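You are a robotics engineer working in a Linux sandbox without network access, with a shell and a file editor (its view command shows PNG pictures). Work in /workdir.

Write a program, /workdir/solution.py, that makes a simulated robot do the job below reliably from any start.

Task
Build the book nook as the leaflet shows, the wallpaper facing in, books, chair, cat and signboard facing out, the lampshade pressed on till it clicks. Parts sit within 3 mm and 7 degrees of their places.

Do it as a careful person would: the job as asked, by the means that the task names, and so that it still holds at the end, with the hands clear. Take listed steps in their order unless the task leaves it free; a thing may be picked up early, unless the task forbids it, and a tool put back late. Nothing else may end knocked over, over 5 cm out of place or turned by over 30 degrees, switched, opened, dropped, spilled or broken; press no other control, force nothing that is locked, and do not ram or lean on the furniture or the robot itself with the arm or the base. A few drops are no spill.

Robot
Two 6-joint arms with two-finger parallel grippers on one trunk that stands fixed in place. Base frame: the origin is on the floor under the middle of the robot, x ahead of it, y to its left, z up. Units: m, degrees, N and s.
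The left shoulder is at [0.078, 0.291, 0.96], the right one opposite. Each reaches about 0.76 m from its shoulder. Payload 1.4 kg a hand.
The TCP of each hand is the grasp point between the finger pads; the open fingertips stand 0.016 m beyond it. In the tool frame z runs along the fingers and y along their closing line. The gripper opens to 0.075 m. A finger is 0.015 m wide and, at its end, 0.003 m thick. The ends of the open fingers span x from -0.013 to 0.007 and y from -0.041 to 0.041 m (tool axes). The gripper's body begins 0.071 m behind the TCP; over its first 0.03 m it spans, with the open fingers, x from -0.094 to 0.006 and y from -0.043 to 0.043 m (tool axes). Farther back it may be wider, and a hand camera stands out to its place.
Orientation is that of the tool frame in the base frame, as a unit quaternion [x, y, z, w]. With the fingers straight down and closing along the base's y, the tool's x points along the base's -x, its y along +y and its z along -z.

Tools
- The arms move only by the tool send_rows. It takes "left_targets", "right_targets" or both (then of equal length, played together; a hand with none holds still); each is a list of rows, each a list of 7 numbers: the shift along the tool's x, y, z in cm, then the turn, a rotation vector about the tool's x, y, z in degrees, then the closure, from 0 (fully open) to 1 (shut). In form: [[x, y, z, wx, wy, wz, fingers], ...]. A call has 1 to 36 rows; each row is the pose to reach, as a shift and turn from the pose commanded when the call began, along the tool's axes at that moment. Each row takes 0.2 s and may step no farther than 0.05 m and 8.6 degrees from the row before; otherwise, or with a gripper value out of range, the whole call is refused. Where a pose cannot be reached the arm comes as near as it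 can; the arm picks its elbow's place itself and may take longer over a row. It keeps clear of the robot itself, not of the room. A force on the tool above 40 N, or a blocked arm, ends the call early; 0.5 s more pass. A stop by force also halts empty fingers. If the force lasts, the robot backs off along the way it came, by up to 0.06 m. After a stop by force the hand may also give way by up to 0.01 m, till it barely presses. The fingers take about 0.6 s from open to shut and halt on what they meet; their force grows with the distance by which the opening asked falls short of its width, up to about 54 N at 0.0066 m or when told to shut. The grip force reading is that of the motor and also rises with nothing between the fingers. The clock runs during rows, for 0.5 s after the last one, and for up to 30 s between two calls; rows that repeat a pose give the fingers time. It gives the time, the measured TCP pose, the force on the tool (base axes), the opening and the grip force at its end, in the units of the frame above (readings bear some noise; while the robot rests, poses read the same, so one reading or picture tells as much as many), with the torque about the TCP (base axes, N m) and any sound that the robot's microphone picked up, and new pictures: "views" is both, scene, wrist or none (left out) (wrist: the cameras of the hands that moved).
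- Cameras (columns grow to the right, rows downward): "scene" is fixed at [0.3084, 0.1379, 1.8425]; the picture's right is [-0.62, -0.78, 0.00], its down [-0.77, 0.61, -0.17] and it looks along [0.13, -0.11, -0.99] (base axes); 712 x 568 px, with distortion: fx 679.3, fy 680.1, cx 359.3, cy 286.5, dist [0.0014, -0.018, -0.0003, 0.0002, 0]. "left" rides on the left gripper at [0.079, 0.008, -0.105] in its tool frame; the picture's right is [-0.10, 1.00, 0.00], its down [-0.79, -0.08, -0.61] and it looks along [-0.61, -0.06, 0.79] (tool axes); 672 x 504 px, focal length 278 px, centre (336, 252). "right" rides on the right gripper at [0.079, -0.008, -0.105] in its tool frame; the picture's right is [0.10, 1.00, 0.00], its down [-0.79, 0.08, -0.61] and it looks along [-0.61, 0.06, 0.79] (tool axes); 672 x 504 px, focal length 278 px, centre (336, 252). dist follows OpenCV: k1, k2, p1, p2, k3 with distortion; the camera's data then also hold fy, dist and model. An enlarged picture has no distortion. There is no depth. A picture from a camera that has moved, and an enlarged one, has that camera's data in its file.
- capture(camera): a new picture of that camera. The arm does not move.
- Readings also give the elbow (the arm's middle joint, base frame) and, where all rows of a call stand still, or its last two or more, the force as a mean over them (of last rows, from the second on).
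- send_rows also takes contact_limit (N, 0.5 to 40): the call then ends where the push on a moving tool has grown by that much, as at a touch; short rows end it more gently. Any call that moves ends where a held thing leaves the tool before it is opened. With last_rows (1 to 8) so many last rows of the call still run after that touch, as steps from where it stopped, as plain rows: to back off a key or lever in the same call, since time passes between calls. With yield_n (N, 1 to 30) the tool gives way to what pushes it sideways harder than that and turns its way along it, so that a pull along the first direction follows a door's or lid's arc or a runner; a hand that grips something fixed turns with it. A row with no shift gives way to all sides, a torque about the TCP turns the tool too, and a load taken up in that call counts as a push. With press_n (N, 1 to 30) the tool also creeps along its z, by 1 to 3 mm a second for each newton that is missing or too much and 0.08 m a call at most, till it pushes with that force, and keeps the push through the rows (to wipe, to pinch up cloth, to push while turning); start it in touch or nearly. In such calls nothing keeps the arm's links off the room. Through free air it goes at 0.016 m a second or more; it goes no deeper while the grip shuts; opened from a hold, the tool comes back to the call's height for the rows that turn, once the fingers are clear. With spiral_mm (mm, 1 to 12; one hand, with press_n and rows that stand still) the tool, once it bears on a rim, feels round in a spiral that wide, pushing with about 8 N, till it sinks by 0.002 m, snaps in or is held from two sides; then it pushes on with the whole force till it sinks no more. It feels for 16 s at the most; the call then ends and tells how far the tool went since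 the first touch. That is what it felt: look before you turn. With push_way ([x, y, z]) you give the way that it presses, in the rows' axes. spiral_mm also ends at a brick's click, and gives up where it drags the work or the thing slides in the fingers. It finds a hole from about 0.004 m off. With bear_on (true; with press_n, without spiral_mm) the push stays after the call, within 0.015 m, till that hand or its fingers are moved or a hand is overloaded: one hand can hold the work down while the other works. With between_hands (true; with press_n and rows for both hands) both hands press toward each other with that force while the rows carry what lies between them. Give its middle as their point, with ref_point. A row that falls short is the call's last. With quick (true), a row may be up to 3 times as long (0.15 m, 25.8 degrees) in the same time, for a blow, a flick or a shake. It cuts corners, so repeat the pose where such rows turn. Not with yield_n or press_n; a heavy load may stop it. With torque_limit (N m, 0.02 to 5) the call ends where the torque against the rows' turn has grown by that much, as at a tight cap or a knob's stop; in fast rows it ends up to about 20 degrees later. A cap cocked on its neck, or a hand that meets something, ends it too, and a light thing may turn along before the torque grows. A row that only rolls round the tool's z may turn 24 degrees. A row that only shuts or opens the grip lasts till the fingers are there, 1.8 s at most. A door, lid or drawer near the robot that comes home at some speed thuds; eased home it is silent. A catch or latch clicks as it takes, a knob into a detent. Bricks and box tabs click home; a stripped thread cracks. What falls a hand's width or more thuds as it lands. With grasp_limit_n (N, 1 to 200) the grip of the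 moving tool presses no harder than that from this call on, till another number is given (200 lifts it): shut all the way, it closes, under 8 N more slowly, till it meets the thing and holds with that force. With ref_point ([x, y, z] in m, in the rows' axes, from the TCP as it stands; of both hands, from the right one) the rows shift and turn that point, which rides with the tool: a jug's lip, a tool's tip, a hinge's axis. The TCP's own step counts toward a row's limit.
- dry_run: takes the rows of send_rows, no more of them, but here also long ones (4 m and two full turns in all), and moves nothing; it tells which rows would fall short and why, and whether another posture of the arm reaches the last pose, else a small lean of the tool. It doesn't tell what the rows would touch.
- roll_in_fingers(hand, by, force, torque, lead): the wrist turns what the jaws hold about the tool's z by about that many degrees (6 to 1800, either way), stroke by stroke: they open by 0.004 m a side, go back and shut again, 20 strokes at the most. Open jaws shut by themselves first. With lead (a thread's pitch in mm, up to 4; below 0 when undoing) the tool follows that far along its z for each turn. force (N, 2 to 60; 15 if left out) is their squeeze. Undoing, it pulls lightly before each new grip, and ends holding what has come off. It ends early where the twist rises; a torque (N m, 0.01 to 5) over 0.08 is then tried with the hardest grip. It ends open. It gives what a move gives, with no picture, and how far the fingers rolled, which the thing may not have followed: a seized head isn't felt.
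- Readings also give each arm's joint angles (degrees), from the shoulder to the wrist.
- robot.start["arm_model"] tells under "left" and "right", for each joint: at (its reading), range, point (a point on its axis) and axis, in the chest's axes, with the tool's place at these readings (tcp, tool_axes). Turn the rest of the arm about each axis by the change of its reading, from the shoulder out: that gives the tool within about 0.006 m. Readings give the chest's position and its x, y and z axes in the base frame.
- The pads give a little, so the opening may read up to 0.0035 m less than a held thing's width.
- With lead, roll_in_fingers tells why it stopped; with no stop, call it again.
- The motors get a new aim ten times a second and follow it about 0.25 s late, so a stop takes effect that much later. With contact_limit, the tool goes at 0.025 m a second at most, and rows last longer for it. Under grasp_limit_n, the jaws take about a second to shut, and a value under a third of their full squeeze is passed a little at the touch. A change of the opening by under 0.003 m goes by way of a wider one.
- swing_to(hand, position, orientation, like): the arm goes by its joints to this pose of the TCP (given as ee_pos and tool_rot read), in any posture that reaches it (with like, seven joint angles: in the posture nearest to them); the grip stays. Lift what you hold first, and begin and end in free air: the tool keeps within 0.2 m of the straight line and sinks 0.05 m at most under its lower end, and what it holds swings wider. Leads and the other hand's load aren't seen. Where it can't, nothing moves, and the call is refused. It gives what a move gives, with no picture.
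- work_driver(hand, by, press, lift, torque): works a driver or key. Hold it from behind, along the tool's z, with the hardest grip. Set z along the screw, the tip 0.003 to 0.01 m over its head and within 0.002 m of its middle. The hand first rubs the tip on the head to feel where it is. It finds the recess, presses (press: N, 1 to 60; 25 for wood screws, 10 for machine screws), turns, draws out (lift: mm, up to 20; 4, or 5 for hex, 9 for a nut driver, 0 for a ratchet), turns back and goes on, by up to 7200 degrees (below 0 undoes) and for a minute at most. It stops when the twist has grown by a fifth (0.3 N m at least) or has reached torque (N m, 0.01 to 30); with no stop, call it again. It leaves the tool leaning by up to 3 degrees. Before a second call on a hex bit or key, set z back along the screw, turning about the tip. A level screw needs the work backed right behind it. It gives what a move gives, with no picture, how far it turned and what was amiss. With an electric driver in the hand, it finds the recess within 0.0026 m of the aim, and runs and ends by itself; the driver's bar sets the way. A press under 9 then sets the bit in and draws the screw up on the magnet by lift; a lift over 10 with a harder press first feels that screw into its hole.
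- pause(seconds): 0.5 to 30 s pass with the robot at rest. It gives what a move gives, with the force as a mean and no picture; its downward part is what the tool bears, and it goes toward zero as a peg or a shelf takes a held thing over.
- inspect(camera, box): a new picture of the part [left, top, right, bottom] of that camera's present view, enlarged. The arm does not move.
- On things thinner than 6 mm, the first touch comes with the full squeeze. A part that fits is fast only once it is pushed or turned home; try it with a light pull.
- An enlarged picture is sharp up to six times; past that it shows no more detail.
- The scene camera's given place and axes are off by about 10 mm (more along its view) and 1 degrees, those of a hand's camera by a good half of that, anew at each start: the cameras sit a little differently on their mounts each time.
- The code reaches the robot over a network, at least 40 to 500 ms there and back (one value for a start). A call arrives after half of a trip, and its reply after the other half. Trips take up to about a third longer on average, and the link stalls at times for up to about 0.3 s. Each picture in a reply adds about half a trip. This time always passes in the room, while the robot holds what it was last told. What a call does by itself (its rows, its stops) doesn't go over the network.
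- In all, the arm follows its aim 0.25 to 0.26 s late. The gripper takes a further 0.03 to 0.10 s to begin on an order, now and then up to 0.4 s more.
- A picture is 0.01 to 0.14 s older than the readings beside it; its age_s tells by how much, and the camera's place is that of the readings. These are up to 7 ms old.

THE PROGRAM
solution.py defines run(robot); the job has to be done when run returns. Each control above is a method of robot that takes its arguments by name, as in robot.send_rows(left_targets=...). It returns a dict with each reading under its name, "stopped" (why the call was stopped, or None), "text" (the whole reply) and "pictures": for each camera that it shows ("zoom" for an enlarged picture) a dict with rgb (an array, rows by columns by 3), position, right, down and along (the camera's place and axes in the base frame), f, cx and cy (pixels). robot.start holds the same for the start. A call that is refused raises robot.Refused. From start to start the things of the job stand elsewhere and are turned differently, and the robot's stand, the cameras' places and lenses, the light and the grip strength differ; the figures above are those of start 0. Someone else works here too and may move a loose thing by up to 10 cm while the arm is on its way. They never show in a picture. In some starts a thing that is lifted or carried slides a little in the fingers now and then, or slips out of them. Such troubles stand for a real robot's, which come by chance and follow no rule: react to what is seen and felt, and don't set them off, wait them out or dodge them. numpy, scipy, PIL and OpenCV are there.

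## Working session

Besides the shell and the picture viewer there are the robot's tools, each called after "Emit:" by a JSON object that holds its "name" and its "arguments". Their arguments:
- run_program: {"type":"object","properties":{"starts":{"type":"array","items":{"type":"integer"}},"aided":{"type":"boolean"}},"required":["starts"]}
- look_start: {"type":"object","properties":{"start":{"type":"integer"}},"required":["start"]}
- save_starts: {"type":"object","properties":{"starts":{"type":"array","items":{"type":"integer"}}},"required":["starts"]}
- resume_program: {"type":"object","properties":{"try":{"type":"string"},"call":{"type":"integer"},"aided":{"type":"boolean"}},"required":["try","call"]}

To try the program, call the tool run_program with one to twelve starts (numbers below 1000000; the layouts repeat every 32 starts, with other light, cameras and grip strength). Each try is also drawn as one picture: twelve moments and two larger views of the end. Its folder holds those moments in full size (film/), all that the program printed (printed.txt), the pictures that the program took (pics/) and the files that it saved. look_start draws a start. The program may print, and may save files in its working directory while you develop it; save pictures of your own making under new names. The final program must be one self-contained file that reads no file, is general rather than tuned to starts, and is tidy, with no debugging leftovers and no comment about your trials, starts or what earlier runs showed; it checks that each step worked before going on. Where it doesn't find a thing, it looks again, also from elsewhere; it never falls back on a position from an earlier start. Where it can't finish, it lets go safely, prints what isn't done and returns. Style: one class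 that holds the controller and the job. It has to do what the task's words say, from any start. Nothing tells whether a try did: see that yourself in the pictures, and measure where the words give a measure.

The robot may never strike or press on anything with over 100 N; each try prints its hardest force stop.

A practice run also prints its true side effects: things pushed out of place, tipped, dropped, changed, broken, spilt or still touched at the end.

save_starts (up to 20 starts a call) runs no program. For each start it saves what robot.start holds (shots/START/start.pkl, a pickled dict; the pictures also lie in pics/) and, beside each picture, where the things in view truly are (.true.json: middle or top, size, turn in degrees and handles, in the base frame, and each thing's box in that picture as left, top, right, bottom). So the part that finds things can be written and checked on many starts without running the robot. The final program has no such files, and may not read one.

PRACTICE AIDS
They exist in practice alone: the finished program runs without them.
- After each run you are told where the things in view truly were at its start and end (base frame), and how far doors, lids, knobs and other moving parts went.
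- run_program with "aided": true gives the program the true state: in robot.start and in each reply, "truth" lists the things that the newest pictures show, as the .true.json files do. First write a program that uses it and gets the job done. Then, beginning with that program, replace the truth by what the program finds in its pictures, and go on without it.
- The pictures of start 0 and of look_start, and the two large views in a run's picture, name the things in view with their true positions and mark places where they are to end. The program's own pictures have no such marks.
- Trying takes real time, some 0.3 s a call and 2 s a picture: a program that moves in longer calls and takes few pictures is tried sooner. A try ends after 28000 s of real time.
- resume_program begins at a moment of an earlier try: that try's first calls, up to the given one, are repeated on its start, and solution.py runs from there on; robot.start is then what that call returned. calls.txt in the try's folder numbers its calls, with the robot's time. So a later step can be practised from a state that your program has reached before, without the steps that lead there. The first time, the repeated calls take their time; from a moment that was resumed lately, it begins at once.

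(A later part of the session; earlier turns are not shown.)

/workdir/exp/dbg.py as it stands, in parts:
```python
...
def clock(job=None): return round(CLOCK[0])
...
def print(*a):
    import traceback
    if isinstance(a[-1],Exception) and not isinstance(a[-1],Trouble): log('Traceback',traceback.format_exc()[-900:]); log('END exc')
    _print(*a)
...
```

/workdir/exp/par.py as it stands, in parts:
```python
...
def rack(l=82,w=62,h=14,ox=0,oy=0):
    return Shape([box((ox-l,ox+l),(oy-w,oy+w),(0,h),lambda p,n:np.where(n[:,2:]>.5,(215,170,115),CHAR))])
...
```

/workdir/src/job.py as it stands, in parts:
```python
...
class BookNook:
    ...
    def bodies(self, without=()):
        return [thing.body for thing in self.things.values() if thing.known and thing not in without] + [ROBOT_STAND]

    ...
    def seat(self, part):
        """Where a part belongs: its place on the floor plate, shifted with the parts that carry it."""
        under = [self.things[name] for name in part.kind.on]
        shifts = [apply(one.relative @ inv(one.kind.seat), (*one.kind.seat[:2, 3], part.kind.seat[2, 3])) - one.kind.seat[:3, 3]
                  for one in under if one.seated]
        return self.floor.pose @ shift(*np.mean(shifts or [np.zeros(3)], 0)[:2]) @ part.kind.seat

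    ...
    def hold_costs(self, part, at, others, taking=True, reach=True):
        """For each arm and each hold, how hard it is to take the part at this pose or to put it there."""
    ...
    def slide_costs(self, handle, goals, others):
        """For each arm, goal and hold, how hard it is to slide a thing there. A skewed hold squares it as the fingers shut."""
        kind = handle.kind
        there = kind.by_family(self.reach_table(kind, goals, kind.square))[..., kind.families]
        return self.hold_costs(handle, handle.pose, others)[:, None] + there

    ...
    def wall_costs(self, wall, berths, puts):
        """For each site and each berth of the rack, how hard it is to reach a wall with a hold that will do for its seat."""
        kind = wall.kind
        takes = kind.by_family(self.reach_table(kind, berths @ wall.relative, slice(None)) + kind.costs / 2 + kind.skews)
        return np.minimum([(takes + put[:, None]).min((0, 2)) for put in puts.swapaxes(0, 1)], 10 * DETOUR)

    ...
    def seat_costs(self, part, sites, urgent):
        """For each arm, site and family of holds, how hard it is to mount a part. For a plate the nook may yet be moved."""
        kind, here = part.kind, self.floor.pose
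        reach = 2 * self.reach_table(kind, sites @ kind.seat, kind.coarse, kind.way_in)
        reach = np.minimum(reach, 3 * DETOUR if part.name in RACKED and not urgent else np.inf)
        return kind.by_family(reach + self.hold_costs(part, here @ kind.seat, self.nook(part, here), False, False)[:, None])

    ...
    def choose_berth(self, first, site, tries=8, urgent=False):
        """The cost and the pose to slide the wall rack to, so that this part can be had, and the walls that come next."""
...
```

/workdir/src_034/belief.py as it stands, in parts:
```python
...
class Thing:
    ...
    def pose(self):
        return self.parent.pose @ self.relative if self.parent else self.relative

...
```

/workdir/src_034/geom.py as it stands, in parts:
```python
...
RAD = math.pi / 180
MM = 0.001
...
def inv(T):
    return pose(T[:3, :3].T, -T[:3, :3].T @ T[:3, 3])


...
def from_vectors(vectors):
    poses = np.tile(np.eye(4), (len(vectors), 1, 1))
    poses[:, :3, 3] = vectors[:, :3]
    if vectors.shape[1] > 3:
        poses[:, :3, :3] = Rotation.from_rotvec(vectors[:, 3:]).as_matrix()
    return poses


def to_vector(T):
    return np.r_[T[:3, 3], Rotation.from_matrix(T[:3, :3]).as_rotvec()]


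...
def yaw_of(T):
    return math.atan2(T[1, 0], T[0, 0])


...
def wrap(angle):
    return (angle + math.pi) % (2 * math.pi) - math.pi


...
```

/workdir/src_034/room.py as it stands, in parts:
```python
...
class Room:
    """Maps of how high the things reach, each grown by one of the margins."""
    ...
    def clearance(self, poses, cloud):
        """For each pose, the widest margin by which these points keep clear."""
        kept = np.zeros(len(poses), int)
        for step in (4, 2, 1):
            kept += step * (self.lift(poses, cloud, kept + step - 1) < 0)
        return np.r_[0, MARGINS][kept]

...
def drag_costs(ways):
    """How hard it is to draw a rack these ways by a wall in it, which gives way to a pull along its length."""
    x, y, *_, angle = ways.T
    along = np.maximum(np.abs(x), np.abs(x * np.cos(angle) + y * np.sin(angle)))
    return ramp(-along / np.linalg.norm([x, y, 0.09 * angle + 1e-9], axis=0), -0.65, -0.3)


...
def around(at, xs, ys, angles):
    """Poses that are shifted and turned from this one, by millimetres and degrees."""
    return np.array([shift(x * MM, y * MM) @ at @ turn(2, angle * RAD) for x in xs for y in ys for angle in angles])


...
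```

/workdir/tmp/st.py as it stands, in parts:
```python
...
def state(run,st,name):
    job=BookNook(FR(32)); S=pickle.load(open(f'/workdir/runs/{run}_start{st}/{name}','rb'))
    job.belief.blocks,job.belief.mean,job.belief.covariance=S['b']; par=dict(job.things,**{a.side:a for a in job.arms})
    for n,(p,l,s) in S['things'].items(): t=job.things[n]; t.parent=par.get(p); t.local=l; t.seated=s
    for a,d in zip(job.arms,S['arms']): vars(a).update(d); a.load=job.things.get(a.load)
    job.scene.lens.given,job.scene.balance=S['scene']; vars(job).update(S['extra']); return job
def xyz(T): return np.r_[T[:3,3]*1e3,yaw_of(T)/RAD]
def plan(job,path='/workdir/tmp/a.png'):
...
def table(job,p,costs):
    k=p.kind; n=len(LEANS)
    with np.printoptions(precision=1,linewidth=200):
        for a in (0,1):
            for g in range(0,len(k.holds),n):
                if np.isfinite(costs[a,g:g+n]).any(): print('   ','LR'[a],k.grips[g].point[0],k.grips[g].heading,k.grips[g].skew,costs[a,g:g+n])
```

```bash
cd /workdir; cat exp/dbg.py; cat src/arm.py
```

```text
import time, pickle, sys; SENDS=open('sends.pkl','wb')
LOG=open('log.txt','w'); FITS=open('fits.pkl','wb')
SC=np.array([1e3,1e3,1e3,1/RAD,1/RAD,1/RAD]); J=[None]
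def log(*a):
    LOG.write(' '.join(np.array2string(x,precision=1 if np.abs(x).max()>.5 else 2,suppress_small=True,max_line_width=200) if isinstance(x,np.ndarray) else f'{x:.3g}' if isinstance(x,float) else str(x) for x in a)+'\n'); LOG.flush()
NPIC=[0]; NCALL=[0]
CLOCK=[0]; LAST=[None]
def clock(job=None): return round(CLOCK[0])
class Counted:
    def __init__(s,r): s.r=r; s.start=r.start; s.Refused=r.Refused
    def __getattr__(s,n):
        def f(**k):
            NCALL[0]+=1; r=getattr(s.r,n)(**k); s.last=r
            if 'clock' in r and n!='inspect': CLOCK[0]=r['clock']; LAST[0]=r
            extra=[l for l in r.get('text','').split('\n') if not l.startswith(('left_','right_','left joints','right joints','chest','clock','stops so far','picture','zoom','Picture'))and l.strip()]
            if n!='inspect' and (extra or r.get('stopped')): log('      call',NCALL[0],r.get('stopped'),str(extra)[:300])
            return r
        return f
def patch(name):
    def deco(f):
        old=getattr(BookNook,name); setattr(BookNook,name,lambda *a,**k:f(old,*a,**k))
    return deco
@patch('__init__')
def _(old,self,robot): J[0]=self; old(self,Counted(robot))
@patch('picture')
def _(old,self,eye,*a,**k):
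    v=old(self,eye,*a,**k); NPIC[0]+=1; v.n=NPIC[0]; v.call=NCALL[0]; v.drawn={}; return v
def draw(view,name,f):
    if f.count>12:
        view.drawn[name]=visible_edges(view,[Body(b.shape,f.motion@b.pose) for b in f.bodies],f.others,900)[1]
    im=(255*(view.rgb[:,:,::-1]/255)**0.75).astype(np.uint8)
    for i,px in enumerate(view.drawn.values()):
        for u in np.round(px).astype(int): im[u[1],u[0]]=[(255,255,0),(255,0,255),(0,255,255),(0,255,0)][i%4]
    cv2.imwrite(f'p{view.n:03d}.jpg',im,[1,88])
@patch('fit')
def _(old,self,eye,view,thing,*a,**k):
    t=time.process_time(); f=old(self,eye,view,thing,*a,**k)
    log(f'      fit p{view.n} {eye.side[0]} {thing.name} {f.support:.2f} n{f.count} d',f.vector*SC,'sd',np.sqrt(np.diag(f.covariance))*SC,f'{time.process_time()-t:.1f}s')
    if thing.name not in view.drawn: draw(view,thing.name,f)
    return f
@patch('accept')
def _(old,self,eye,view,thing,f):
    draw(view,thing.name,f); old(self,eye,view,thing,f)
    pickle.dump(dict(n=view.n,call=view.call,name=thing.name,eye=getattr(eye,'side','scene'),cam=eye.camera,pose=thing.pose,held=isinstance(thing.parent,Arm),support=f.support,balance=view.balance,
       hand=(eye.pose,eye.gap) if isinstance(eye,Arm) else None,others=[(b.name,b.pose) for b in f.others if b.name]),FITS); FITS.flush()
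def told(name,show):
    @patch(name)
    def _(old,self,*a,**k):
        log(f'{"  "*DEPTH[0]}> {name}',*show(*a),f't{clock()} c{NCALL[0]} cpu{time.process_time():.0f}'); DEPTH[0]+=1
        try: return old(self,*a,**k)
        finally: DEPTH[0]-=1
DEPTH=[0]
def xyz(T): return np.r_[T[:3,3]*1e3,yaw_of(T)/RAD]
for n_,s_ in dict(survey=lambda:(),review=lambda:(),calibrate=lambda a:(a.side,),examine=lambda p:(p.name,),explore=lambda m,v:([t.name for t in m],),
    take=lambda a,t,k:(a.side,t.name,'lean',LEANS[k%len(LEANS)],'head',t.kind.grips[k].heading,'skew',t.kind.grips[k].skew,xyz(t.pose)),
    mount=lambda a,p:(p.name,'gap',a.gap*1e3,'in hand',to_vector(inv(turn(1,math.pi))@p.relative)*SC),set_down=lambda a,s,c:(xyz(s[0]),len(s)),slide=lambda b,h,g:(b.name,xyz(b.pose),xyz(g)),let_go=lambda a,p:(),right=lambda w:(w.leaning*1e3,)).items(): told(n_,s_)
@patch('recognise')
def _(old,self,eye,view,thing,*a):
    r=old(self,eye,view,thing,*a); log('    recognise',thing.name,float(r[0]),xyz(r[1])); return r
def miss(job,part):
    M=inv(job.seat(part))@part.pose; M=M@min(part.kind.turns,key=lambda T:abs(yaw_of(M@T))); return to_vector(M)*SC
@patch('look')
def _(old,self,arm,part):
    before=miss(self,part); r=old(self,arm,part); log('    look',f'p{NPIC[0]}',part.name,'before',before,'after',miss(self,part),'' if r else 'UNSEEN'); return r
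@patch('watch')
def _(old,self,part):
    before=miss(self,part); old(self,part); log('    WATCH',f'p{NPIC[0]}',part.name,'before',before,'after',miss(self,part))
_books=books_in_front
def books_in_front(view,shelf):
    side = np.sign(apply(inv(shelf), view.eye)[1])
    points = np.stack(np.meshgrid(np.linspace(-22, 22, 60), side * 9.95, np.linspace(10, 22, 7)), -1)[0] * MM
    level = logs(view.sample(view.project(apply(shelf, points))))
    log('    books p%d'%view.n,float(np.median(np.abs(level[3:] - level[:-3]).mean((0, 2)))),side); return _books(view,shelf)
def save(job,name):
    S=dict(b=(job.belief.blocks,job.belief.mean,job.belief.covariance),n=NPIC[0],calls=NCALL[0],
      things={n:(getattr(t.parent,'name',getattr(t.parent,'side',None)),t.local,t.seated) for n,t in job.things.items()},
      arms=[dict({k:v for k,v in vars(a).items() if k not in('robot','belief','reply','lens','load')},load=a.load.name if a.load else None) for a in job.arms],
      scene=(job.scene.lens.given,job.scene.balance),extra={k:v for k,v in vars(job).items() if k not in('robot','belief','arms','scene','things','floor','parts','rack','shade','setbacks','lost','ghosts')},
      layout=dict(mat=job.mat,poses={t.name:t.pose for t in job.things.values() if t.known}))
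    pickle.dump(S,open(name,'wb'))
def load(job,name):
    S=pickle.load(open(name,'rb')); job.belief.blocks,job.belief.mean,job.belief.covariance=S['b']; NPIC[0]=S['n']; NCALL[0]=S['calls']; par=dict(job.things,**{a.side:a for a in job.arms})
    for n,(p,l,s) in S['things'].items(): t=job.things[n]; t.parent=par.get(p); t.local=l; t.seated=s
    for a,d in zip(job.arms,S['arms']): vars(a).update(d); a.load=job.things.get(a.load)
    job.scene.lens.given,job.scene.balance=S['scene']; vars(job).update(S['extra'])
@patch('step')
def _(old,self):
    save(self,f's{NCALL[0]:04d}.pkl'); return old(self)
def calib(job):
    for arm in job.arms:
        b=job.belief[arm.side+' joints']; log(arm.side,'offsets',b[:6]/RAD,'sag',b[6:9]*100,'backlash',b[9:12]/RAD,'eye',job.belief[arm.side+' eye']*SC,'lag',arm.lag/RAD,'fric',arm.friction/RAD)
@patch('send')
def _(old,job,self,aims,*a,**k):
    q0,a0,lag,fr=self.angles,self.solve(self.aim)[0],self.lag,self.friction
    try: old(job,self,aims,*a,**k)
    finally:
        pickle.dump(dict(side=self.side,call=NCALL[0],q0=q0,a0=a0,aims=self.solve(np.array(aims))[0],q=self.angles,lag=lag,fr=fr,load=getattr(self.load,'name',None),by=sys._getframe(3).f_code.co_name,F=LAST[0][self.side+'_force'],coarse=self.own_angles(LAST[0][self.side+'_joint angles']),gap=self.gap),SENDS); SENDS.flush()
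_tr=Trouble.__init__
def _t(self,text,lost=None): log('!! TROUBLE',text,f't{clock()} c{NCALL[0]} p{NPIC[0]}'); _tr(self,text,lost)
Trouble.__init__=_t
@patch('get_to_know')
def _(old,self):
    old(self); log('get_to_know ok'); calib(self); save(self,'end.pkl')
@patch('approve')
def _(old,self,arm,part):
    try: old(self,arm,part)
    finally:
        if part.known: log('    APPROVE',f'p{NPIC[0]}',part.name,part.seated,miss(self,part))
_print=print
def print(*a):
    import traceback
    if isinstance(a[-1],Exception) and not isinstance(a[-1],Trouble): log('Traceback',traceback.format_exc()[-900:]); log('END exc')
    _print(*a)
_run=run
def run(robot):
    import traceback
    try: _run(robot)
    except Exception: log('Traceback',traceback.format_exc()[-700:]); print(traceback.format_exc()[-80:])
    job=J[0]; save(job,'last.pkl'); log('END',f't{clock()} c{NCALL[0]} p{NPIC[0]} cpu{time.process_time():.0f}',[p.name for p in job.parts if not p.seated]); print('seated',sum(p.seated for p in job.parts))


# ---------------------------------------------------------------- the arms

SHOULDER, UPPER, FOREARM, FOREARM_RISE, WRIST = 0.02, 0.264, 0.245, 0.06, 0.0737
HAND = np.array([0.044, 0, 0.1666])
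OPEN = 0.075
STIFFNESS = np.array([80, 80, 80, 10, 10, 10])
SLOP, DRIFT = np.array([0.1, 0.04, 0.04, 0.04, 0.1, 0.1]) * RAD, np.full(6, 0.16 * RAD)
ROW = np.array([100, 100, 100, 1 / RAD, 1 / RAD, 1 / RAD])


def eased(count):
    """Shares of a way that begins and ends slowly."""
    shares = np.arange(1, count + 1) / count
    return shares - 0.45 * np.sin(2 * math.pi * shares) / (2 * math.pi)


def lasting(steps):
    """The shares of two errors of the joints that outlast these steps: one goes with the posture, one with any move."""
    most = np.abs(steps).max(-1, keepdims=True) * np.ones(6)
    return np.exp(-(most / (25 * RAD)) ** 2), np.exp(-np.abs(steps) / (2 * RAD) - np.minimum(0.1, most / (2 * RAD)))


def finger_shape(gap):
    """The two fingers as the hand's camera sees them, in the tool frame."""
    levels = [(16, -5.6, -0.4, 2.2), (-9.5, -27.3, 0.2, 6.9), (-42, -59.6, 2.9, 20.2)]
    rings = [np.array([(x, gap / MM / 2 + y, z) for x in (back, 6.5) for y in ys]) for z, back, *ys in levels]
    shape = Shape([Solid(np.r_[a, b] * (1, side, 1), BLACK) for side in (-1, 1) for a, b in zip(rings, rings[1:])])
    real = shape.edges[:, :2, 2].max(1) - np.minimum(shape.edges[:, :2, 2].min(1), 0) > 5 * MM
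    shape.edges, shape.crease = shape.edges[real], np.zeros(real.sum(), bool)
    return shape


PALM = Shape([box((-97, 8), (-66, 66), (-88, -43), BLACK, False),
              lathe([(30, -197), (30, -88)], UNKNOWN, (-44, 0), 8, False),
              box((-125, -15), (-30, 30), (-197, -137), UNKNOWN, False)])


class Arm:
    """What is known of an arm: its kinematics, its readings, the pose it was told and the pose it is believed to have."""

    def __init__(self, start, side, belief):
        self.side, self.belief = side, belief
        left = side == "left"
        self.signs = np.array([-1, 1, 1, 1, -1, -1.0]) if left else np.ones(6)
        self.base = np.array([0.06, 0.3 if left else -0.3, 0.96])
        ends = np.array(start["arm_model"][side]["range"]).T
        self.limits = np.sort([self.own_angles(end) for end in ends], axis=0)
        self.keys = [side + " joints", side + " drift", side + " slop"]
        self.eye_keys = self.keys + [side + " eye"]
        self.forget()
        self.angles = self.own_angles(start[side + "_joint angles"])
        self.slack, self.closure, self.load, self.held_gap = np.zeros(3), 0.0, None, 0.0
        self.pressing, self.adrift = None, False
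        self.rest = np.array([0.045, 0.535, 1.02, 94 * RAD, 0.05]) * ((1, 1, 1, 1, 1) if left else (1, -1, 1, -1, 1))
        self.lag, self.friction = np.array([(0, -0.12, -0.13, 0.06, 0, 0), (0.29, 0.85, 0.55, 0.47, 0.47, 0.37)]) * RAD
        self.note(start)
        self.aim, self.lens, self.balance = self.forward(self.angles), View(start["pictures"][side]), None
        self.mount = inv(self.aim) @ self.lens.given

    def forget(self):
        """Back to what is known beforehand of the joints' offsets, sag and backlash and of the camera's mount."""
        self.belief.reset(self.side + " joints", np.r_[np.full(6, 2 * RAD), np.full(3, 0.03), np.full(3, 0.15 * RAD),
                                                       np.full(3, 0.5 * MM)])
        self.belief.reset(self.side + " drift", DRIFT)
        self.belief.reset(self.side + " slop", SLOP)
        self.belief.reset(self.side + " eye", spread(6, 6, 0.6, 0.6))

    def own_angles(self, reading):
        return (np.array(reading)[[0, 1, 3, 4, 5, 6]] - (0, 0, 0, 0, 90, 0)) * RAD * self.signs

    def forward(self, q):
        pitches = np.cumsum(q[1:4])
        s, c = np.sin(pitches), np.cos(pitches)
        out = SHOULDER + UPPER * s[0] + FOREARM * s[1] - FOREARM_RISE * c[1] + WRIST * s[2]
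        up = UPPER * c[0] + FOREARM * c[1] + FOREARM_RISE * s[1] + WRIST * c[2]
        T = turn(2, q[0]) @ turn(1, pitches[2]) @ turn(0, q[4]) @ turn(2, q[5])
        T[:3, 3] = self.base + (out * math.cos(q[0]), out * math.sin(q[0]), up) + T[:3, :3] @ HAND
        return T

    def solve(self, poses):
        """Joint angles for one or many poses, and the room that is left: to the joints' ends and to full stretch."""
        R = poses[..., :3, :3]
        wrist = poses[..., :3, 3] - R @ HAND - self.base
        azimuth = np.arctan2(wrist[..., 1], wrist[..., 0])
        c, s = np.cos(azimuth)[..., None], np.sin(azimuth)[..., None]
        out, side = c * R[..., 0, :] + s * R[..., 1, :], c * R[..., 1, :] - s * R[..., 0, :]
        pitch = np.arctan2(out[..., 2], R[..., 2, 2]) % (2 * math.pi)
        r = np.hypot(wrist[..., 0], wrist[..., 1]) - SHOULDER - WRIST * np.sin(pitch)
        h = wrist[..., 2] - WRIST * np.cos(pitch)
        lower = math.hypot(FOREARM, FOREARM_RISE)
        bend = np.arccos(np.clip((r * r + h * h - UPPER ** 2 - lower ** 2) / (2 * UPPER * lower), -1, 1))
        shoulder = np.arctan2(r, h) - np.arctan2(lower * np.sin(bend), UPPER + lower * np.cos(bend))
        elbow = bend + math.atan2(FOREARM_RISE, FOREARM)
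        q = np.stack([azimuth, shoulder, elbow, pitch - shoulder - elbow, -np.arcsin(np.clip(side[..., 2], -1, 1)),
                      np.arctan2(side[..., 0], side[..., 1])], -1)
        return q, np.minimum(q - self.limits[0], self.limits[1] - q).min(-1), UPPER + lower - np.hypot(r, h)

    def error(self, q):
        """How far the links stand from the motors' readings, by the joints' offsets and their sag."""
        values = self.belief[self.side + " joints"]
        fore = q[..., 1] + q[..., 2]
        wrist = 0.1 * np.sin(fore + q[..., 3])
        elbow = wrist + 1.6 * (FOREARM * np.sin(fore) - FOREARM_RISE * np.cos(fore))
        none = np.zeros_like(fore)
        sag = np.stack([none, elbow + 0.69 * np.sin(q[..., 1]), elbow, wrist, none, none], -1)
        return values[:6] + sag * np.r_[0, values[6:9], 0, 0]

    @property
    def pose(self):
        values = self.belief[self.side + " joints"]
        q = self.angles + self.error(self.angles) + self.belief[self.side + " drift"] + self.belief[self.side + " slop"]
        q[[0, 4, 5]] += values[9:12] * self.slack
        T = self.forward(q)
        T[:3, 3] += values[12:]
        return T

    @property
    def camera(self):
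        return self.pose @ self.mount @ from_vector(self.belief[self.side + " eye"])

    @property
    def bodies(self):
        at = self.pose
        return [Body(finger_shape(self.gap), at), Body(PALM, at)]

    @property
    def parked(self):
        return math.dist(self.pose[:3, 3], self.rest[:3]) < 0.06

    @property
    def fence(self):
        """A tall body around the whole arm and onward, seen from above."""
        out = turn(2, self.angles[0])[:3, :3]
        links = self.base + np.array([(x, y, 0) for x in (0, 0.9) for y in (-0.06, 0.06)]) @ out.T
        points = np.r_[links, apply(self.pose, np.r_[palm_cloud(0.03), finger_cloud(0.03)])][:, :2] / MM
        outline = points[ConvexHull(points).vertices]
        return Body(Shape([Solid([(x, y, z) for x, y in outline for z in (700, 1500)], UNKNOWN, False)]), np.eye(4))

    def motor_angles(self, poses):
        """The readings at which the tool will truly have these poses, if it goes there from where it is."""
        values, drift, slop = (self.belief[key] for key in self.keys)
        q = self.solve(shift(*-values[12:]) @ poses)[0]
        q = q - self.error(q - self.error(q))
        drift_kept, slop_kept = lasting(q - self.angles)
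        q -= drift * drift_kept + slop * slop_kept
        step = (q - self.angles)[..., [0, 4, 5]] - values[9:12] * self.slack
        q[..., [0, 4, 5]] -= values[9:12] * np.clip(self.slack + step / (0.1 * RAD), -1, 1)
        return q

    def note(self, reply):
        """Takes the readings of a reply."""
        self.gap = reply[self.side + "_finger_gap"]
        tool = pose(Rotation.from_quat(reply[self.side + "_tool_rot"]).as_matrix(), reply[self.side + "_ee_pos"])
        angles = self.solve(tool)[0]
        step, self.angles = angles - self.angles, angles
        self.slack = np.clip(self.slack + step[[0, 4, 5]] / (0.1 * RAD), -1, 1)
        for key, kept, size in zip(self.keys[1:], lasting(step), (DRIFT, SLOP)):
            self.belief.fade(key, kept, size * np.sqrt(1 - kept ** 2))

    def lead(self, q, coming_from):
        """By how much the joints' aims must lead on the way to these angles, for their friction."""
        return self.lag + self.friction * np.clip((q - coming_from) / (0.12 * RAD), -1, 1)

    def bend(self, q, force, point):
        """By how much more they must lead to push with this force, at a point given in the tool's frame."""
        slope = [(apply(self.forward(q + 1e-5 * way), point) - apply(self.forward(q), point)) / 1e-5 for way in np.eye(6)]
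        return np.array(slope) @ force / STIFFNESS

    def learn_lag(self, coming_from):
        """After a move through free air, the joints that went far tell how much they trail their aim."""
        way = self.angles - coming_from
        miss = (self.solve(self.aim)[0] - self.angles - self.lag - self.friction * np.sign(way))
        miss = np.where(np.abs(way) > 0.5 * RAD, np.clip(miss, -RAD, RAD), 0)
        self.lag = np.clip(self.lag + 0.04 * miss, -0.8 * RAD, 0.8 * RAD)
        self.friction = np.clip(self.friction + 0.04 * miss * np.sign(way), 0.1 * RAD, 1.2 * RAD)

    def descent(self, tool, point):
        """A function of the height: the motion up from this pose along which no lifting joint comes to stick.

        To that end the hand pitches a little, about a point that rises straight.
        """
        out = turn(2, self.solve(tool)[0][0])[:3, 0]

        def raised(rate, height):
            return shift(*point + height * UP) @ from_vector(np.r_[0, 0, 0, rate * height * np.cross(UP, out)]) @ shift(*-point)

        rates = np.linspace(-0.2, 0.2, 17) * RAD / MM
        here, aside, *above = self.solve(np.array([np.eye(4), shift(*out * MM)] + [raised(rate, 6 * MM) for rate in rates]) @ tool)[0]
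        moving = (np.abs(above - here) / (np.abs(aside - here) + 0.15 * RAD))[:, 1:4].min(1)
        return functools.partial(raised, rates[np.argmax(np.minimum(moving, 2.5) - 3 * np.abs(rates) * MM / RAD)])


class SceneCamera:
    """What is known of the fixed camera."""

    def __init__(self, start, belief):
        self.side, self.belief, self.eye_keys = "scene", belief, ["scene eye"]
        self.lens, self.balance = View(start["pictures"]["scene"]), None
        self.forget()

    def forget(self):
        self.belief.reset("scene eye", spread(10, 16, 1, 1))

    @property
    def camera(self):
        return self.lens.given @ from_vector(self.belief["scene eye"])
```

```bash
cd /workdir; for r in 031 033 034; do python3 tmp/sum.py $r; echo; done; ls runs/034_start66/*.pkl | tr '\n' ' ' | sed 's/runs.034_start66.//g'
```

```text
65 stow front | stow back | slide floor@93 | watch | red she:4 | green s:4 | blue sh:3 | pot pla:3 | lamp st:3 | lampsha:3 | stow armchair | armchai:4 | footsto:4 | table l:5 | watch | table d:10 | watch | watch | teapot:11 | railing:5 | cat:4 | slide wall@472 | window :3 | picture:3 | slide wall@531 | slide wall@549 | clock w:5 | back be:3 | front b:3 | signboa:3 | END t1190 c650 p244 cpu75 []
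66 stow front | stow back | !back beam is not where it was c92 p48 | slide floor@96 | red she:3 | green s:4 | blue sh:4 | pot pla:5 | lamp st:3 | lampsha:3 | stow armchair | !floor is not where it was c274 p115 | !red shelf cannot be found c338 p168 | !red shelf cannot be found c387 p207 | !red shelf cannot be found c438 p247 | !red shelf cannot be found c494 p293 | !red shelf cannot be found c542 p331 | !red shelf cannot be found c592 p371 | !red shelf cannot be found c643 p412 | !red shelf cannot be found c693 p452 | stow armchair | END t1200 c702 p454 cpu125 ['a
69 stow front | stow back | slide floor@97 | !red shelf is not where it was c121 p57 | red she:3 | watch | green s:11 | blue sh:3 | watch | pot pla:12 | lamp st:3 | lampsha:3 | stow armchair | armchai:4 | watch | footsto:6 | table l:3 | watch | watch | !table disc does not go into its seat c464 p180 | table d:5 | teapot:3 | railing:3 | cat:3 | window :4 | picture:4 | slide wall@597 | clock w:5 | back be:4 | watch | watch | !front beam does not go into its seat c776 p278 | watch | watch | front b:30 | signboa:3 | END t1807 c917 p317 cpu136 []
74 stow front | stow back | slide floor@98 | red she:4 | stow green | green s:5 | blue sh:3 | pot pla:4 | lamp st:4 | lampsha:4 | stow armchair | armchai:5 | watch | watch | footsto:7 | table l:3 | table d:4 | watch | watch | !teapot does not go into its seat c455 p177 | watch | watch | watch | !teapot does not go into its seat c541 p205 | watch | watch | !teapot does not go into its seat c636 p236 | stow teapot | watch | !floor is not where it was c670 p248 | !red shelf cannot be found c812 p379 | EXC in body / in pose / in relative ValueError: matmul: Input operand 0 does not have enough dimensions (h | END t1198 c815 p380 cpu137 ['t

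66 stow front | stow back | slide floor@91 | red she:4 | green s:3 | blue sh:4 | watch | pot pla:3 | lamp st:3 | watch | watch | lampsha:13 | stow armchair | armchai:4 | footsto:4 | watch | watch | table l:7 | watch | watch | table d:17 | stow teapot | teapot:3 | railing:4 | cat:3 | slide wall@524 | window :5 | watch | picture:9 | slide wall@628 | !clock wall is out of reach c642 p232 | !clock wall is out of reach c645 p233 | !clock wall is out of reach c646 p234 | !clock wall is out of reach c647 p235 | !clock wall is out of reach c648 p236 | !clock wall is out of reach c649 p237 | !clock wall is out of reach c650 p238 | !clock wall is out of reach c651 p239 | !clock wall is out of reach c652 p240 | END t1213 c652 p240 cpu84 ['cl
67 stow front | stow back | slide floor@94 | red she:5 | green s:3 | blue sh:3 | pot pla:3 | lamp st:4 | lampsha:3 | stow armchair | armchai:4 | footsto:3 | watch | table l:5 | table d:3 | teapot:4 | railing:3 | cat:3 | window :3 | picture:3 | clock w:3 | watch | watch | back be:18 | front b:3 | RIGHT | signboa:3 | END t1258 c618 p222 cpu76 []
69 stow front | stow back | slide floor@96 | watch | red she:3 | !green shelf is not where it was c142 p65 | green s:3 | blue sh:3 | watch | pot pla:5 | lamp st:3 | lampsha:3 | stow armchair | armchai:3 | watch | footsto:3 | table l:3 | table d:3 | watch | watch | stow teapot | !teapot does not go into its seat c416 p164 | !teapot is not in its seat c450 p177 | teapot:6 NOT [ 0.  0.  0.  0. -0.  0.] | !teapot is not where it was c460 p181 | !teapot is not where it was c468 p185 | !teapot is not where it was c476 p189 | !teapot is not where it was c484 p193 | !teapot is not where it was c492 p197 | !teapot is not where it was c501 p201 | !teapot is not where it was c509 p205 | END t1060 c510 p205 cpu85 ['te

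12 stow back | slide floor@78 | watch | red she:3 | green s:4 | blue sh:3 | pot pla:3 | lamp st:4 | lampsha:3 | !armchair is out of reach c216 p94 | !armchair is out of reach c220 p95 | !armchair is out of reach c221 p96 | !armchair is out of reach c222 p97 | !armchair is out of reach c223 p98 | !armchair is out of reach c224 p99 | !armchair is out of reach c225 p100 | !armchair is out of reach c226 p101 | !armchair is out of reach c227 p102 | END t450 c227 p102 cpu45 ['arm
13 !teapot is not where it was c66 p38 | stow front | slide floor@88 | red she:3 | green s:3 | blue sh:3 | pot pla:3 | lamp st:5 | lampsha:3 | stow armchair | !armchair is not where it was c237 p102 | !armchair is out of reach c244 p105 | !armchair is out of reach c248 p106 | !armchair is out of reach c249 p107 | !armchair is out of reach c250 p108 | !armchair is out of reach c251 p109 | !armchair is out of reach c252 p110 | !armchair is out of reach c253 p111 | !armchair is out of reach c254 p112 | END t565 c254 p112 cpu50 ['arm
66 stow front | stow back | slide floor@92 | !floor is not where it was c94 p49 | slide floor@99 | red she:4 | green s:4 | blue sh:3 | watch | pot pla:3 | lamp st:4 | lampsha:3 | stow armchair | armchai:3 | watch | footsto:5 | table l:3 | table d:5 | stow teapot | teapot:3 | railing:3 | watch | watch | cat:8 | slide wall@458 | window :3 | watch | picture:10 | slide wall@560 | stow back | slide floor@588 | railing:10 | slide floor@606 | armchai:10 | slide floor@628 | !armchair is not where it was c633 p234 | slide floor@638 | !armchair is not where it was c641 p237 | slide floor@646 | !armchair is not where it was c649 p240 | slide floor@654 | !armchair is not where it was c657 p243 | slide floor@662 | !armchair is not where it was c665 p246 | slide floor@670 | !armchair is not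 where it was c673 p249 | clock w:5 | back be:5 | front b:6 | signboa:3 | END t1616 c786 p286 cpu108 []

end.pkl fits.pkl last.pkl s0050.pkl s0052.pkl s0054.pkl s0056.pkl s0058.pkl s0060.pkl s0077.pkl s0092.pkl s0099.pkl s0131.pkl s0153.pkl s0173.pkl s0191.pkl s0209.pkl s0229.pkl s0246.pkl s0260.pkl s0278.pkl s0306.pkl s0323.pkl s0347.pkl s0361.pkl s0378.pkl s0403.pkl s0458.pkl s0484.pkl s0505.pkl s0560.pkl s0574.pkl s0588.pkl s0606.pkl s0628.pkl s0638.pkl s0646.pkl s0654.pkl s0662.pkl s0670.pkl s0678.pkl s0705.pkl s0734.pkl s0765.pkl sends.pkl 
```

```bash
cd /workdir; cat > tmp/q40.py <<'E'
exec(open('/workdir/tmp/st.py').read())
ims=[]
for r,s,n in (('034',66,'s0560.pkl'),('034',12,'s0216.pkl'),('034',13,'s0217.pkl')):
    job=state(r,s,n); print(xyz(job.floor.pose),xyz(job.rack.pose),xyz(job.home),xyz(job.things['small rack'].pose)); ims.append(plan(job))
cv2.imwrite('tmp/a.png',np.concatenate(ims))
E
python3 tmp/q40.py
```

```text
[431.2   25.05 754.98 -79.32] [619.74 255.54 754.84 -14.35] [623.02 297.72 754.69 -72.37] [490.05 372.59 754.68 -92.81]
[ 393.68  121.16  755.05 -169.16] [456.54 324.13 754.87 -66.68] [458.73 324.48 754.86 -66.86] [312.18 338.   754.83 -79.93]
[433.95 143.12 754.91 -87.47] [429.24 388.92 754.82 -86.56] [431.75 389.01 754.81 -86.9 ] [302.45 365.29 754.9  -82.29]
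```

View /workdir/tmp/a.png

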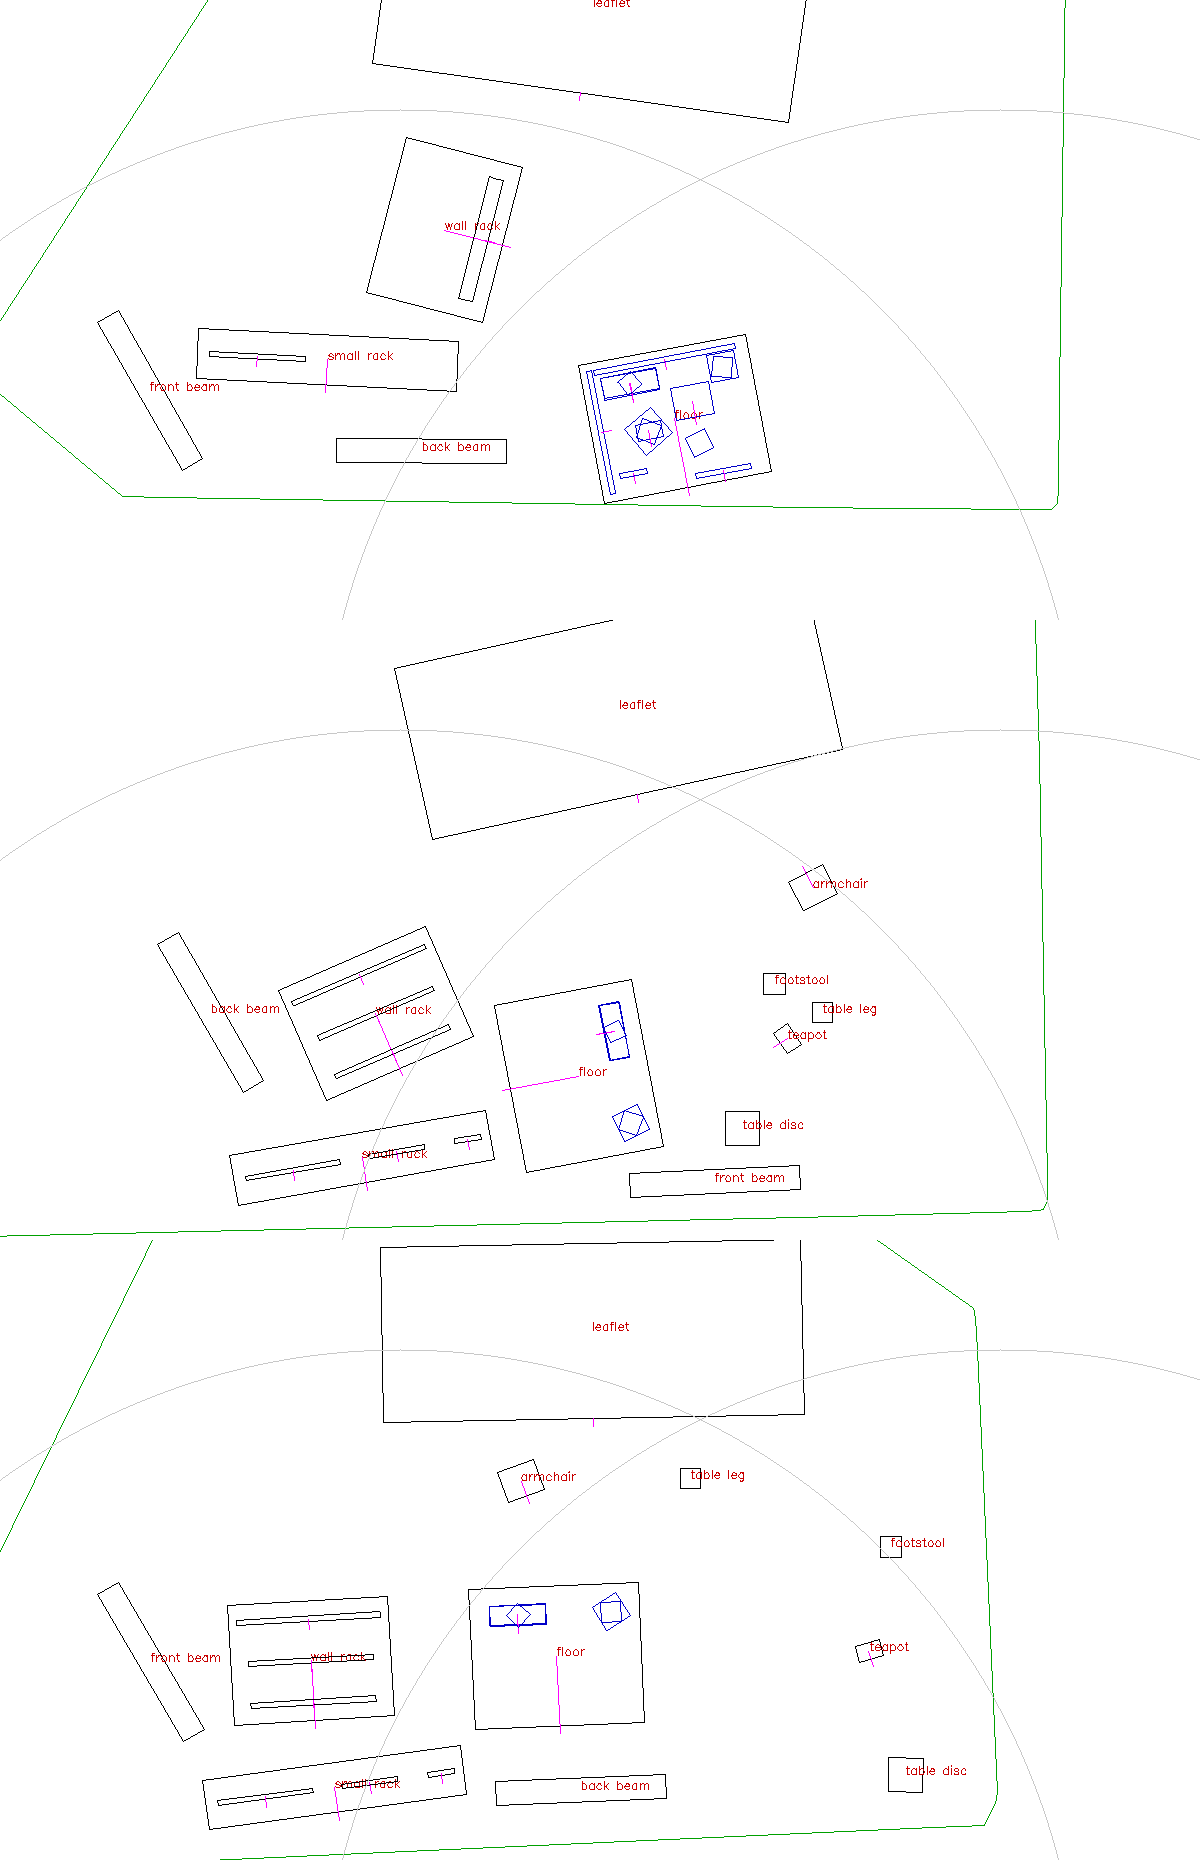

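```bash
cd /workdir; cat > tmp/q41.py <<'E'
exec(open('/workdir/tmp/st.py').read())
job=state('034',66,'s0560.pkl'); self=job; rack=job.rack; clock=job.things['clock wall']
steps=range(-36,37,12)
B=around(job.home,steps,steps,range(-24,25,8)); B=B[np.linalg.norm(B[:,:2,3]-job.home[:2,3],axis=1)<39*MM]
others=job.bodies(); room=Room([b for b in others if b.name not in('wall rack','clock wall')])
ways=np.array([to_vector(inv(rack.pose)@b) for b in B]); d=drag_costs(ways)
cl=np.min([room.clearance(rack.pose@from_vectors(s*ways),rack.kind.cloud) for s in np.linspace(1,0,8,endpoint=False)],0)
g=job.slide_costs(clock,B@clock.relative,job.bodies([clock])).min((0,2))
puts=job.seat_costs(clock,job.floor.pose[None],True); w=job.wall_costs(clock,B,puts)[0]
for a in range(-24,25,8):
    m=np.abs([wrap(yaw_of(b)-yaw_of(job.home))/RAD-a for b in B])<1
    print(a,m.sum(),'drag ok',np.isfinite(d[m]).sum(),'clear',(cl[m]>=.004).sum(),'grasp',np.isfinite(g[m]).sum(),'wall',np.sort(w[m])[:4],'all',np.sort((d+g+w+np.where(cl>=.004,0,np.inf))[m])[:3])
print(job.hold_costs(clock,clock.pose,job.bodies([clock])).min())
table(job,clock,job.hold_costs(clock,job.seat(clock),job.bodies([clock]),False))
print(job.choose_berth(clock,job.site))
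E
python3 tmp/q41.py; grep -n "slide" runs/034_start66/log.txt
```

```text
-24 37 drag ok 37 clear 28 grasp 0 wall [11.49 11.49 11.55 11.55] all [inf inf inf]
-16 37 drag ok 37 clear 22 grasp 0 wall [13.08 13.08 13.09 13.09] all [inf inf inf]
-8 37 drag ok 37 clear 22 grasp 2 wall [13.34 13.82 13.9  14.49] all [inf inf inf]
0 37 drag ok 37 clear 22 grasp 20 wall [70. 70. 70. 70.] all [72.83 73.38 74.15]
8 37 drag ok 35 clear 22 grasp 34 wall [70. 70. 70. 70.] all [71.44 71.53 71.6 ]
16 37 drag ok 34 clear 22 grasp 37 wall [70. 70. 70. 70.] all [70.92 70.97 71.04]
24 37 drag ok 32 clear 22 grasp 37 wall [70. 70. 70. 70.] all [70.81 70.83 70.86]
0.3138413114104829
    L 0.0 180 0 [inf inf inf inf inf inf inf inf 1.7 1.3 1.5 2.4 2.6]
    L -0.025 180 0 [inf inf inf inf inf inf inf inf inf 1.9 1.7 2.7 2.9]
    L 0.025 180 0 [inf inf inf inf inf inf inf 3.4 1.4 1.4 1.6 1.9 2.1]
    R 0.0 180 0 [inf inf inf inf 0.1 0.1 0.2 0.4 0.7 1.  1.2 2.2 2.4]
    R -0.025 180 0 [inf inf inf inf 2.1 0.3 0.4 0.6 0.9 1.3 1.5 2.4 2.6]
    R 0.025 180 0 [inf inf inf 1.1 0.3 0.3 0.4 0.6 0.9 1.2 1.4 1.7 1.9]
(np.float64(30.97303602726993), array([[ 0.66,  0.75,  0.  ,  0.62],
       [-0.75,  0.66,  0.  ,  0.26],
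       [-0.  , -0.  ,  1.  ,  0.75],
       [ 0.  ,  0.  ,  0.  ,  1.  ]]))
148:> slide floor [551.1  88.2 755.  -90.8] [430.   20.  755.  -78.9] t204 c92 cpu21
159:> slide floor [632.7  75.7 754.9 -92.7] [430.   20.  755.  -78.9] t222 c99 cpu22
622:> slide wall rack [622.8 296.1 754.7 -72.6] [622.8 266.1 754.7 -12.6] t895 c458 cpu60
773:> slide wall rack [619.7 255.5 754.8 -14.4] [623.  261.7 754.7 -48.4] t1079 c560 cpu72
797:> slide floor [431.2  25.1 755.  -79.3] [450.  145.  755.   10.7] t1127 c588 cpu74
843:> slide floor [449.7  68.6 755.  -36.9] [450.  145.  755.   10.7] t1157 c606 cpu77
887:> slide floor [469.3 134.6 755.1   7.4] [450.  145.  755.   10.7] t1204 c628 cpu82
904:> slide floor [464.8 126.9 754.8   7.2] [450.  145.  755.   10.7] t1241 c638 cpu84
921:> slide floor [464.8 126.7 754.8   7.2] [450.  145.  755.   10.7] t1267 c646 cpu87
937:> slide floor [464.8 126.7 754.8   7.2] [450.  145.  755.   10.7] t1293 c654 cpu89
953:> slide floor [464.8 126.6 754.8   7.2] [450.  145.  755.   10.7] t1319 c662 cpu91
970:> slide floor [464.9 126.6 754.8   7.2] [450.  145.  755.   10.7] t1345 c670 cpu93
```

```bash
cd /workdir; for d in runs/03[1-4]_*; do echo $d $(ls -l --time-style=+%H:%M:%S $d/log.txt $d/end.pkl $d/last.pkl $d/s00*.pkl 2>/dev/null | awk '{print $6}' | sort | sed -n '1p;$p' | tr '\n' ' ') $(tail -1 $d/log.txt | cut -c1-40); done; ls runs/034_start66 | grep -v '^[ps][0-9]'
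```

```text
runs/031_start65 13:04:43 13:29:25 END t1190 c650 p244 cpu75 []
runs/031_start66 13:04:40 13:31:04 END t1200 c702 p454 cpu125 ['armchair',
runs/031_start69 13:04:42 13:54:21 END t1807 c917 p317 cpu136 []
runs/031_start74 13:04:42 13:30:59 END t1198 c815 p380 cpu137 ['teapot', 'r
runs/032_start66 14:14:33 14:27:35 END t878 c437 p177 cpu65 ['teapot', 'rai
runs/032_start69 14:14:33 14:48:05 END t1642 c837 p295 cpu126 []
runs/032_start74 14:14:37 14:42:04 END t1328 c716 p259 cpu101 []
runs/033_start66 14:58:02 15:31:53 END t1213 c652 p240 cpu84 ['clock wall',
runs/033_start67 14:58:00 15:34:52 END t1258 c618 p222 cpu76 []
runs/033_start69 14:58:00 15:21:33 END t1060 c510 p205 cpu85 ['teapot', 'ra
runs/034_start12 16:26:47 16:36:12 END t450 c227 p102 cpu45 ['armchair', 'f
runs/034_start13 16:26:54 16:38:53 END t565 c254 p112 cpu50 ['armchair', 'f
runs/034_start66 16:26:46 17:15:10 END t1616 c786 p286 cpu108 []
calls.txt
end.pkl
film
film.png
fits.pkl
last.pkl
log.txt
pics
printed.txt
sends.pkl
solution.py
```

```bash
cd /workdir; for d in runs/0{18,19,20,21,22,23,24,25,26,27}_*; do [ -f $d/log.txt ] && echo $d $(ls -l --time-style=+%H:%M:%S $d/log.txt $d/p001.jpg $d/last.pkl $d/s00*.pkl 2>/dev/null | awk '{print $6}' | sort | sed -n '1p;$p' | tr '\n' ' ') $(tail -1 $d/log.txt | cut -c1-40); done; for d in runs/03[1-4]_*; do echo $d $(ls -l --time-style=+%H:%M:%S $d/p001.jpg $d/p050.jpg $d/p100.jpg $d/p150.jpg $d/p200.jpg $d/p240.jpg 2>/dev/null | awk '{print $6}'); done
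```

```text
runs/018_start32 03:41:41 04:12:01 END t1336 c593 p214 cpu269 ['red shelf',
runs/018_start33 03:42:03 04:03:21 END t848 c422 p169 cpu215 ['window wall'
runs/018_start36 03:42:46 03:45:10 END t280 c80 p49 cpu133 ['red shelf', 'g
runs/018_start38 03:41:31 04:05:51 END t1091 c475 p180 cpu209 ['railing', '
runs/018_start41 03:41:34 03:47:04 END t356 c107 p54 cpu137 ['red shelf', '
runs/018_start43 03:41:13 04:02:07 END t871 c364 p141 cpu198 ['armchair', '
runs/019_start38 04:27:37 04:27:37
runs/020_start38 04:28:25 04:28:25
runs/021_start38 04:37:38 04:37:38
runs/022_start38 04:45:56 04:45:56 lean sweep 0.125 mean [ 0.1 -0.2 -1.9 -0
runs/022_start43 04:45:41 04:45:41 lean sweep 0.125 mean [-1.2 1.1 -4.3 -1
runs/024_start33 05:08:31 05:08:31 END t982 c460 p185 cpu44 ['window wall',
runs/025_start33 05:22:33 05:32:14 !! TROUBLE the wall rack is not where it
runs/025_start36 05:22:57 05:23:13 END t118 c53 p35 cpu61 ['railing', 'cat'
runs/025_start38 05:22:56 05:30:36 END t441 c194 p86 cpu95 ['window wall',
runs/025_start43 05:22:32 05:29:24 END t360 c188 p82 cpu75 ['window wall',
runs/026_start33 05:46:43 06:03:22 END t668 c354 p139 cpu160 ['clock wall',
runs/026_start35 05:46:30 05:53:59 END t385 c181 p79 cpu93 ['picture wall',
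runs/026_start38 05:47:05 06:04:36 END t789 c343 p143 cpu165 []
runs/026_start43 05:46:37 06:03:43 END t701 c333 p135 cpu159 []
runs/027_start32 06:29:39 07:38:23 END t2267 c848 p304 cpu396 []
runs/027_start34 06:29:32 06:56:32 END t1036 c531 p212 cpu228 ['picture wal
runs/027_start36 06:32:02 07:01:30 END t1207 c532 p213 cpu255 []
runs/027_start37 06:30:35 06:48:55 END t748 c384 p200 cpu203 ['armchair', '
runs/027_start39 06:29:46 07:07:53 END t1270 c612 p239 cpu304 []
runs/027_start42 06:29:43 07:47:15 END t2233 c1045 p371 cpu386 ['picture wa
runs/031_start65 13:06:23 13:11:14 13:16:44 13:23:11 13:28:32
runs/031_start66 13:06:26 13:11:33 13:14:57 13:20:00
runs/031_start69 13:06:42 13:12:00 13:17:09 13:23:16 13:28:33
runs/031_start74 13:06:28 13:11:12 13:16:05 13:21:45 13:26:19
runs/032_start66 14:16:08 14:20:17 14:24:56
runs/032_start69 14:16:24 14:20:38 14:25:01 14:30:18 14:37:27
runs/032_start74 14:16:14 14:20:32 14:24:41 14:29:51 14:38:15
runs/033_start66 15:00:09 15:06:00 15:15:44 15:24:28
runs/033_start67 15:00:26 15:05:46 15:12:43 15:28:09
runs/033_start69 15:00:31 15:06:42 15:13:31 15:20:47
runs/034_start12 16:29:53
runs/034_start13 16:30:17 16:37:25
runs/034_start66 16:36:11 16:42:58 16:54:56 17:03:54
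```

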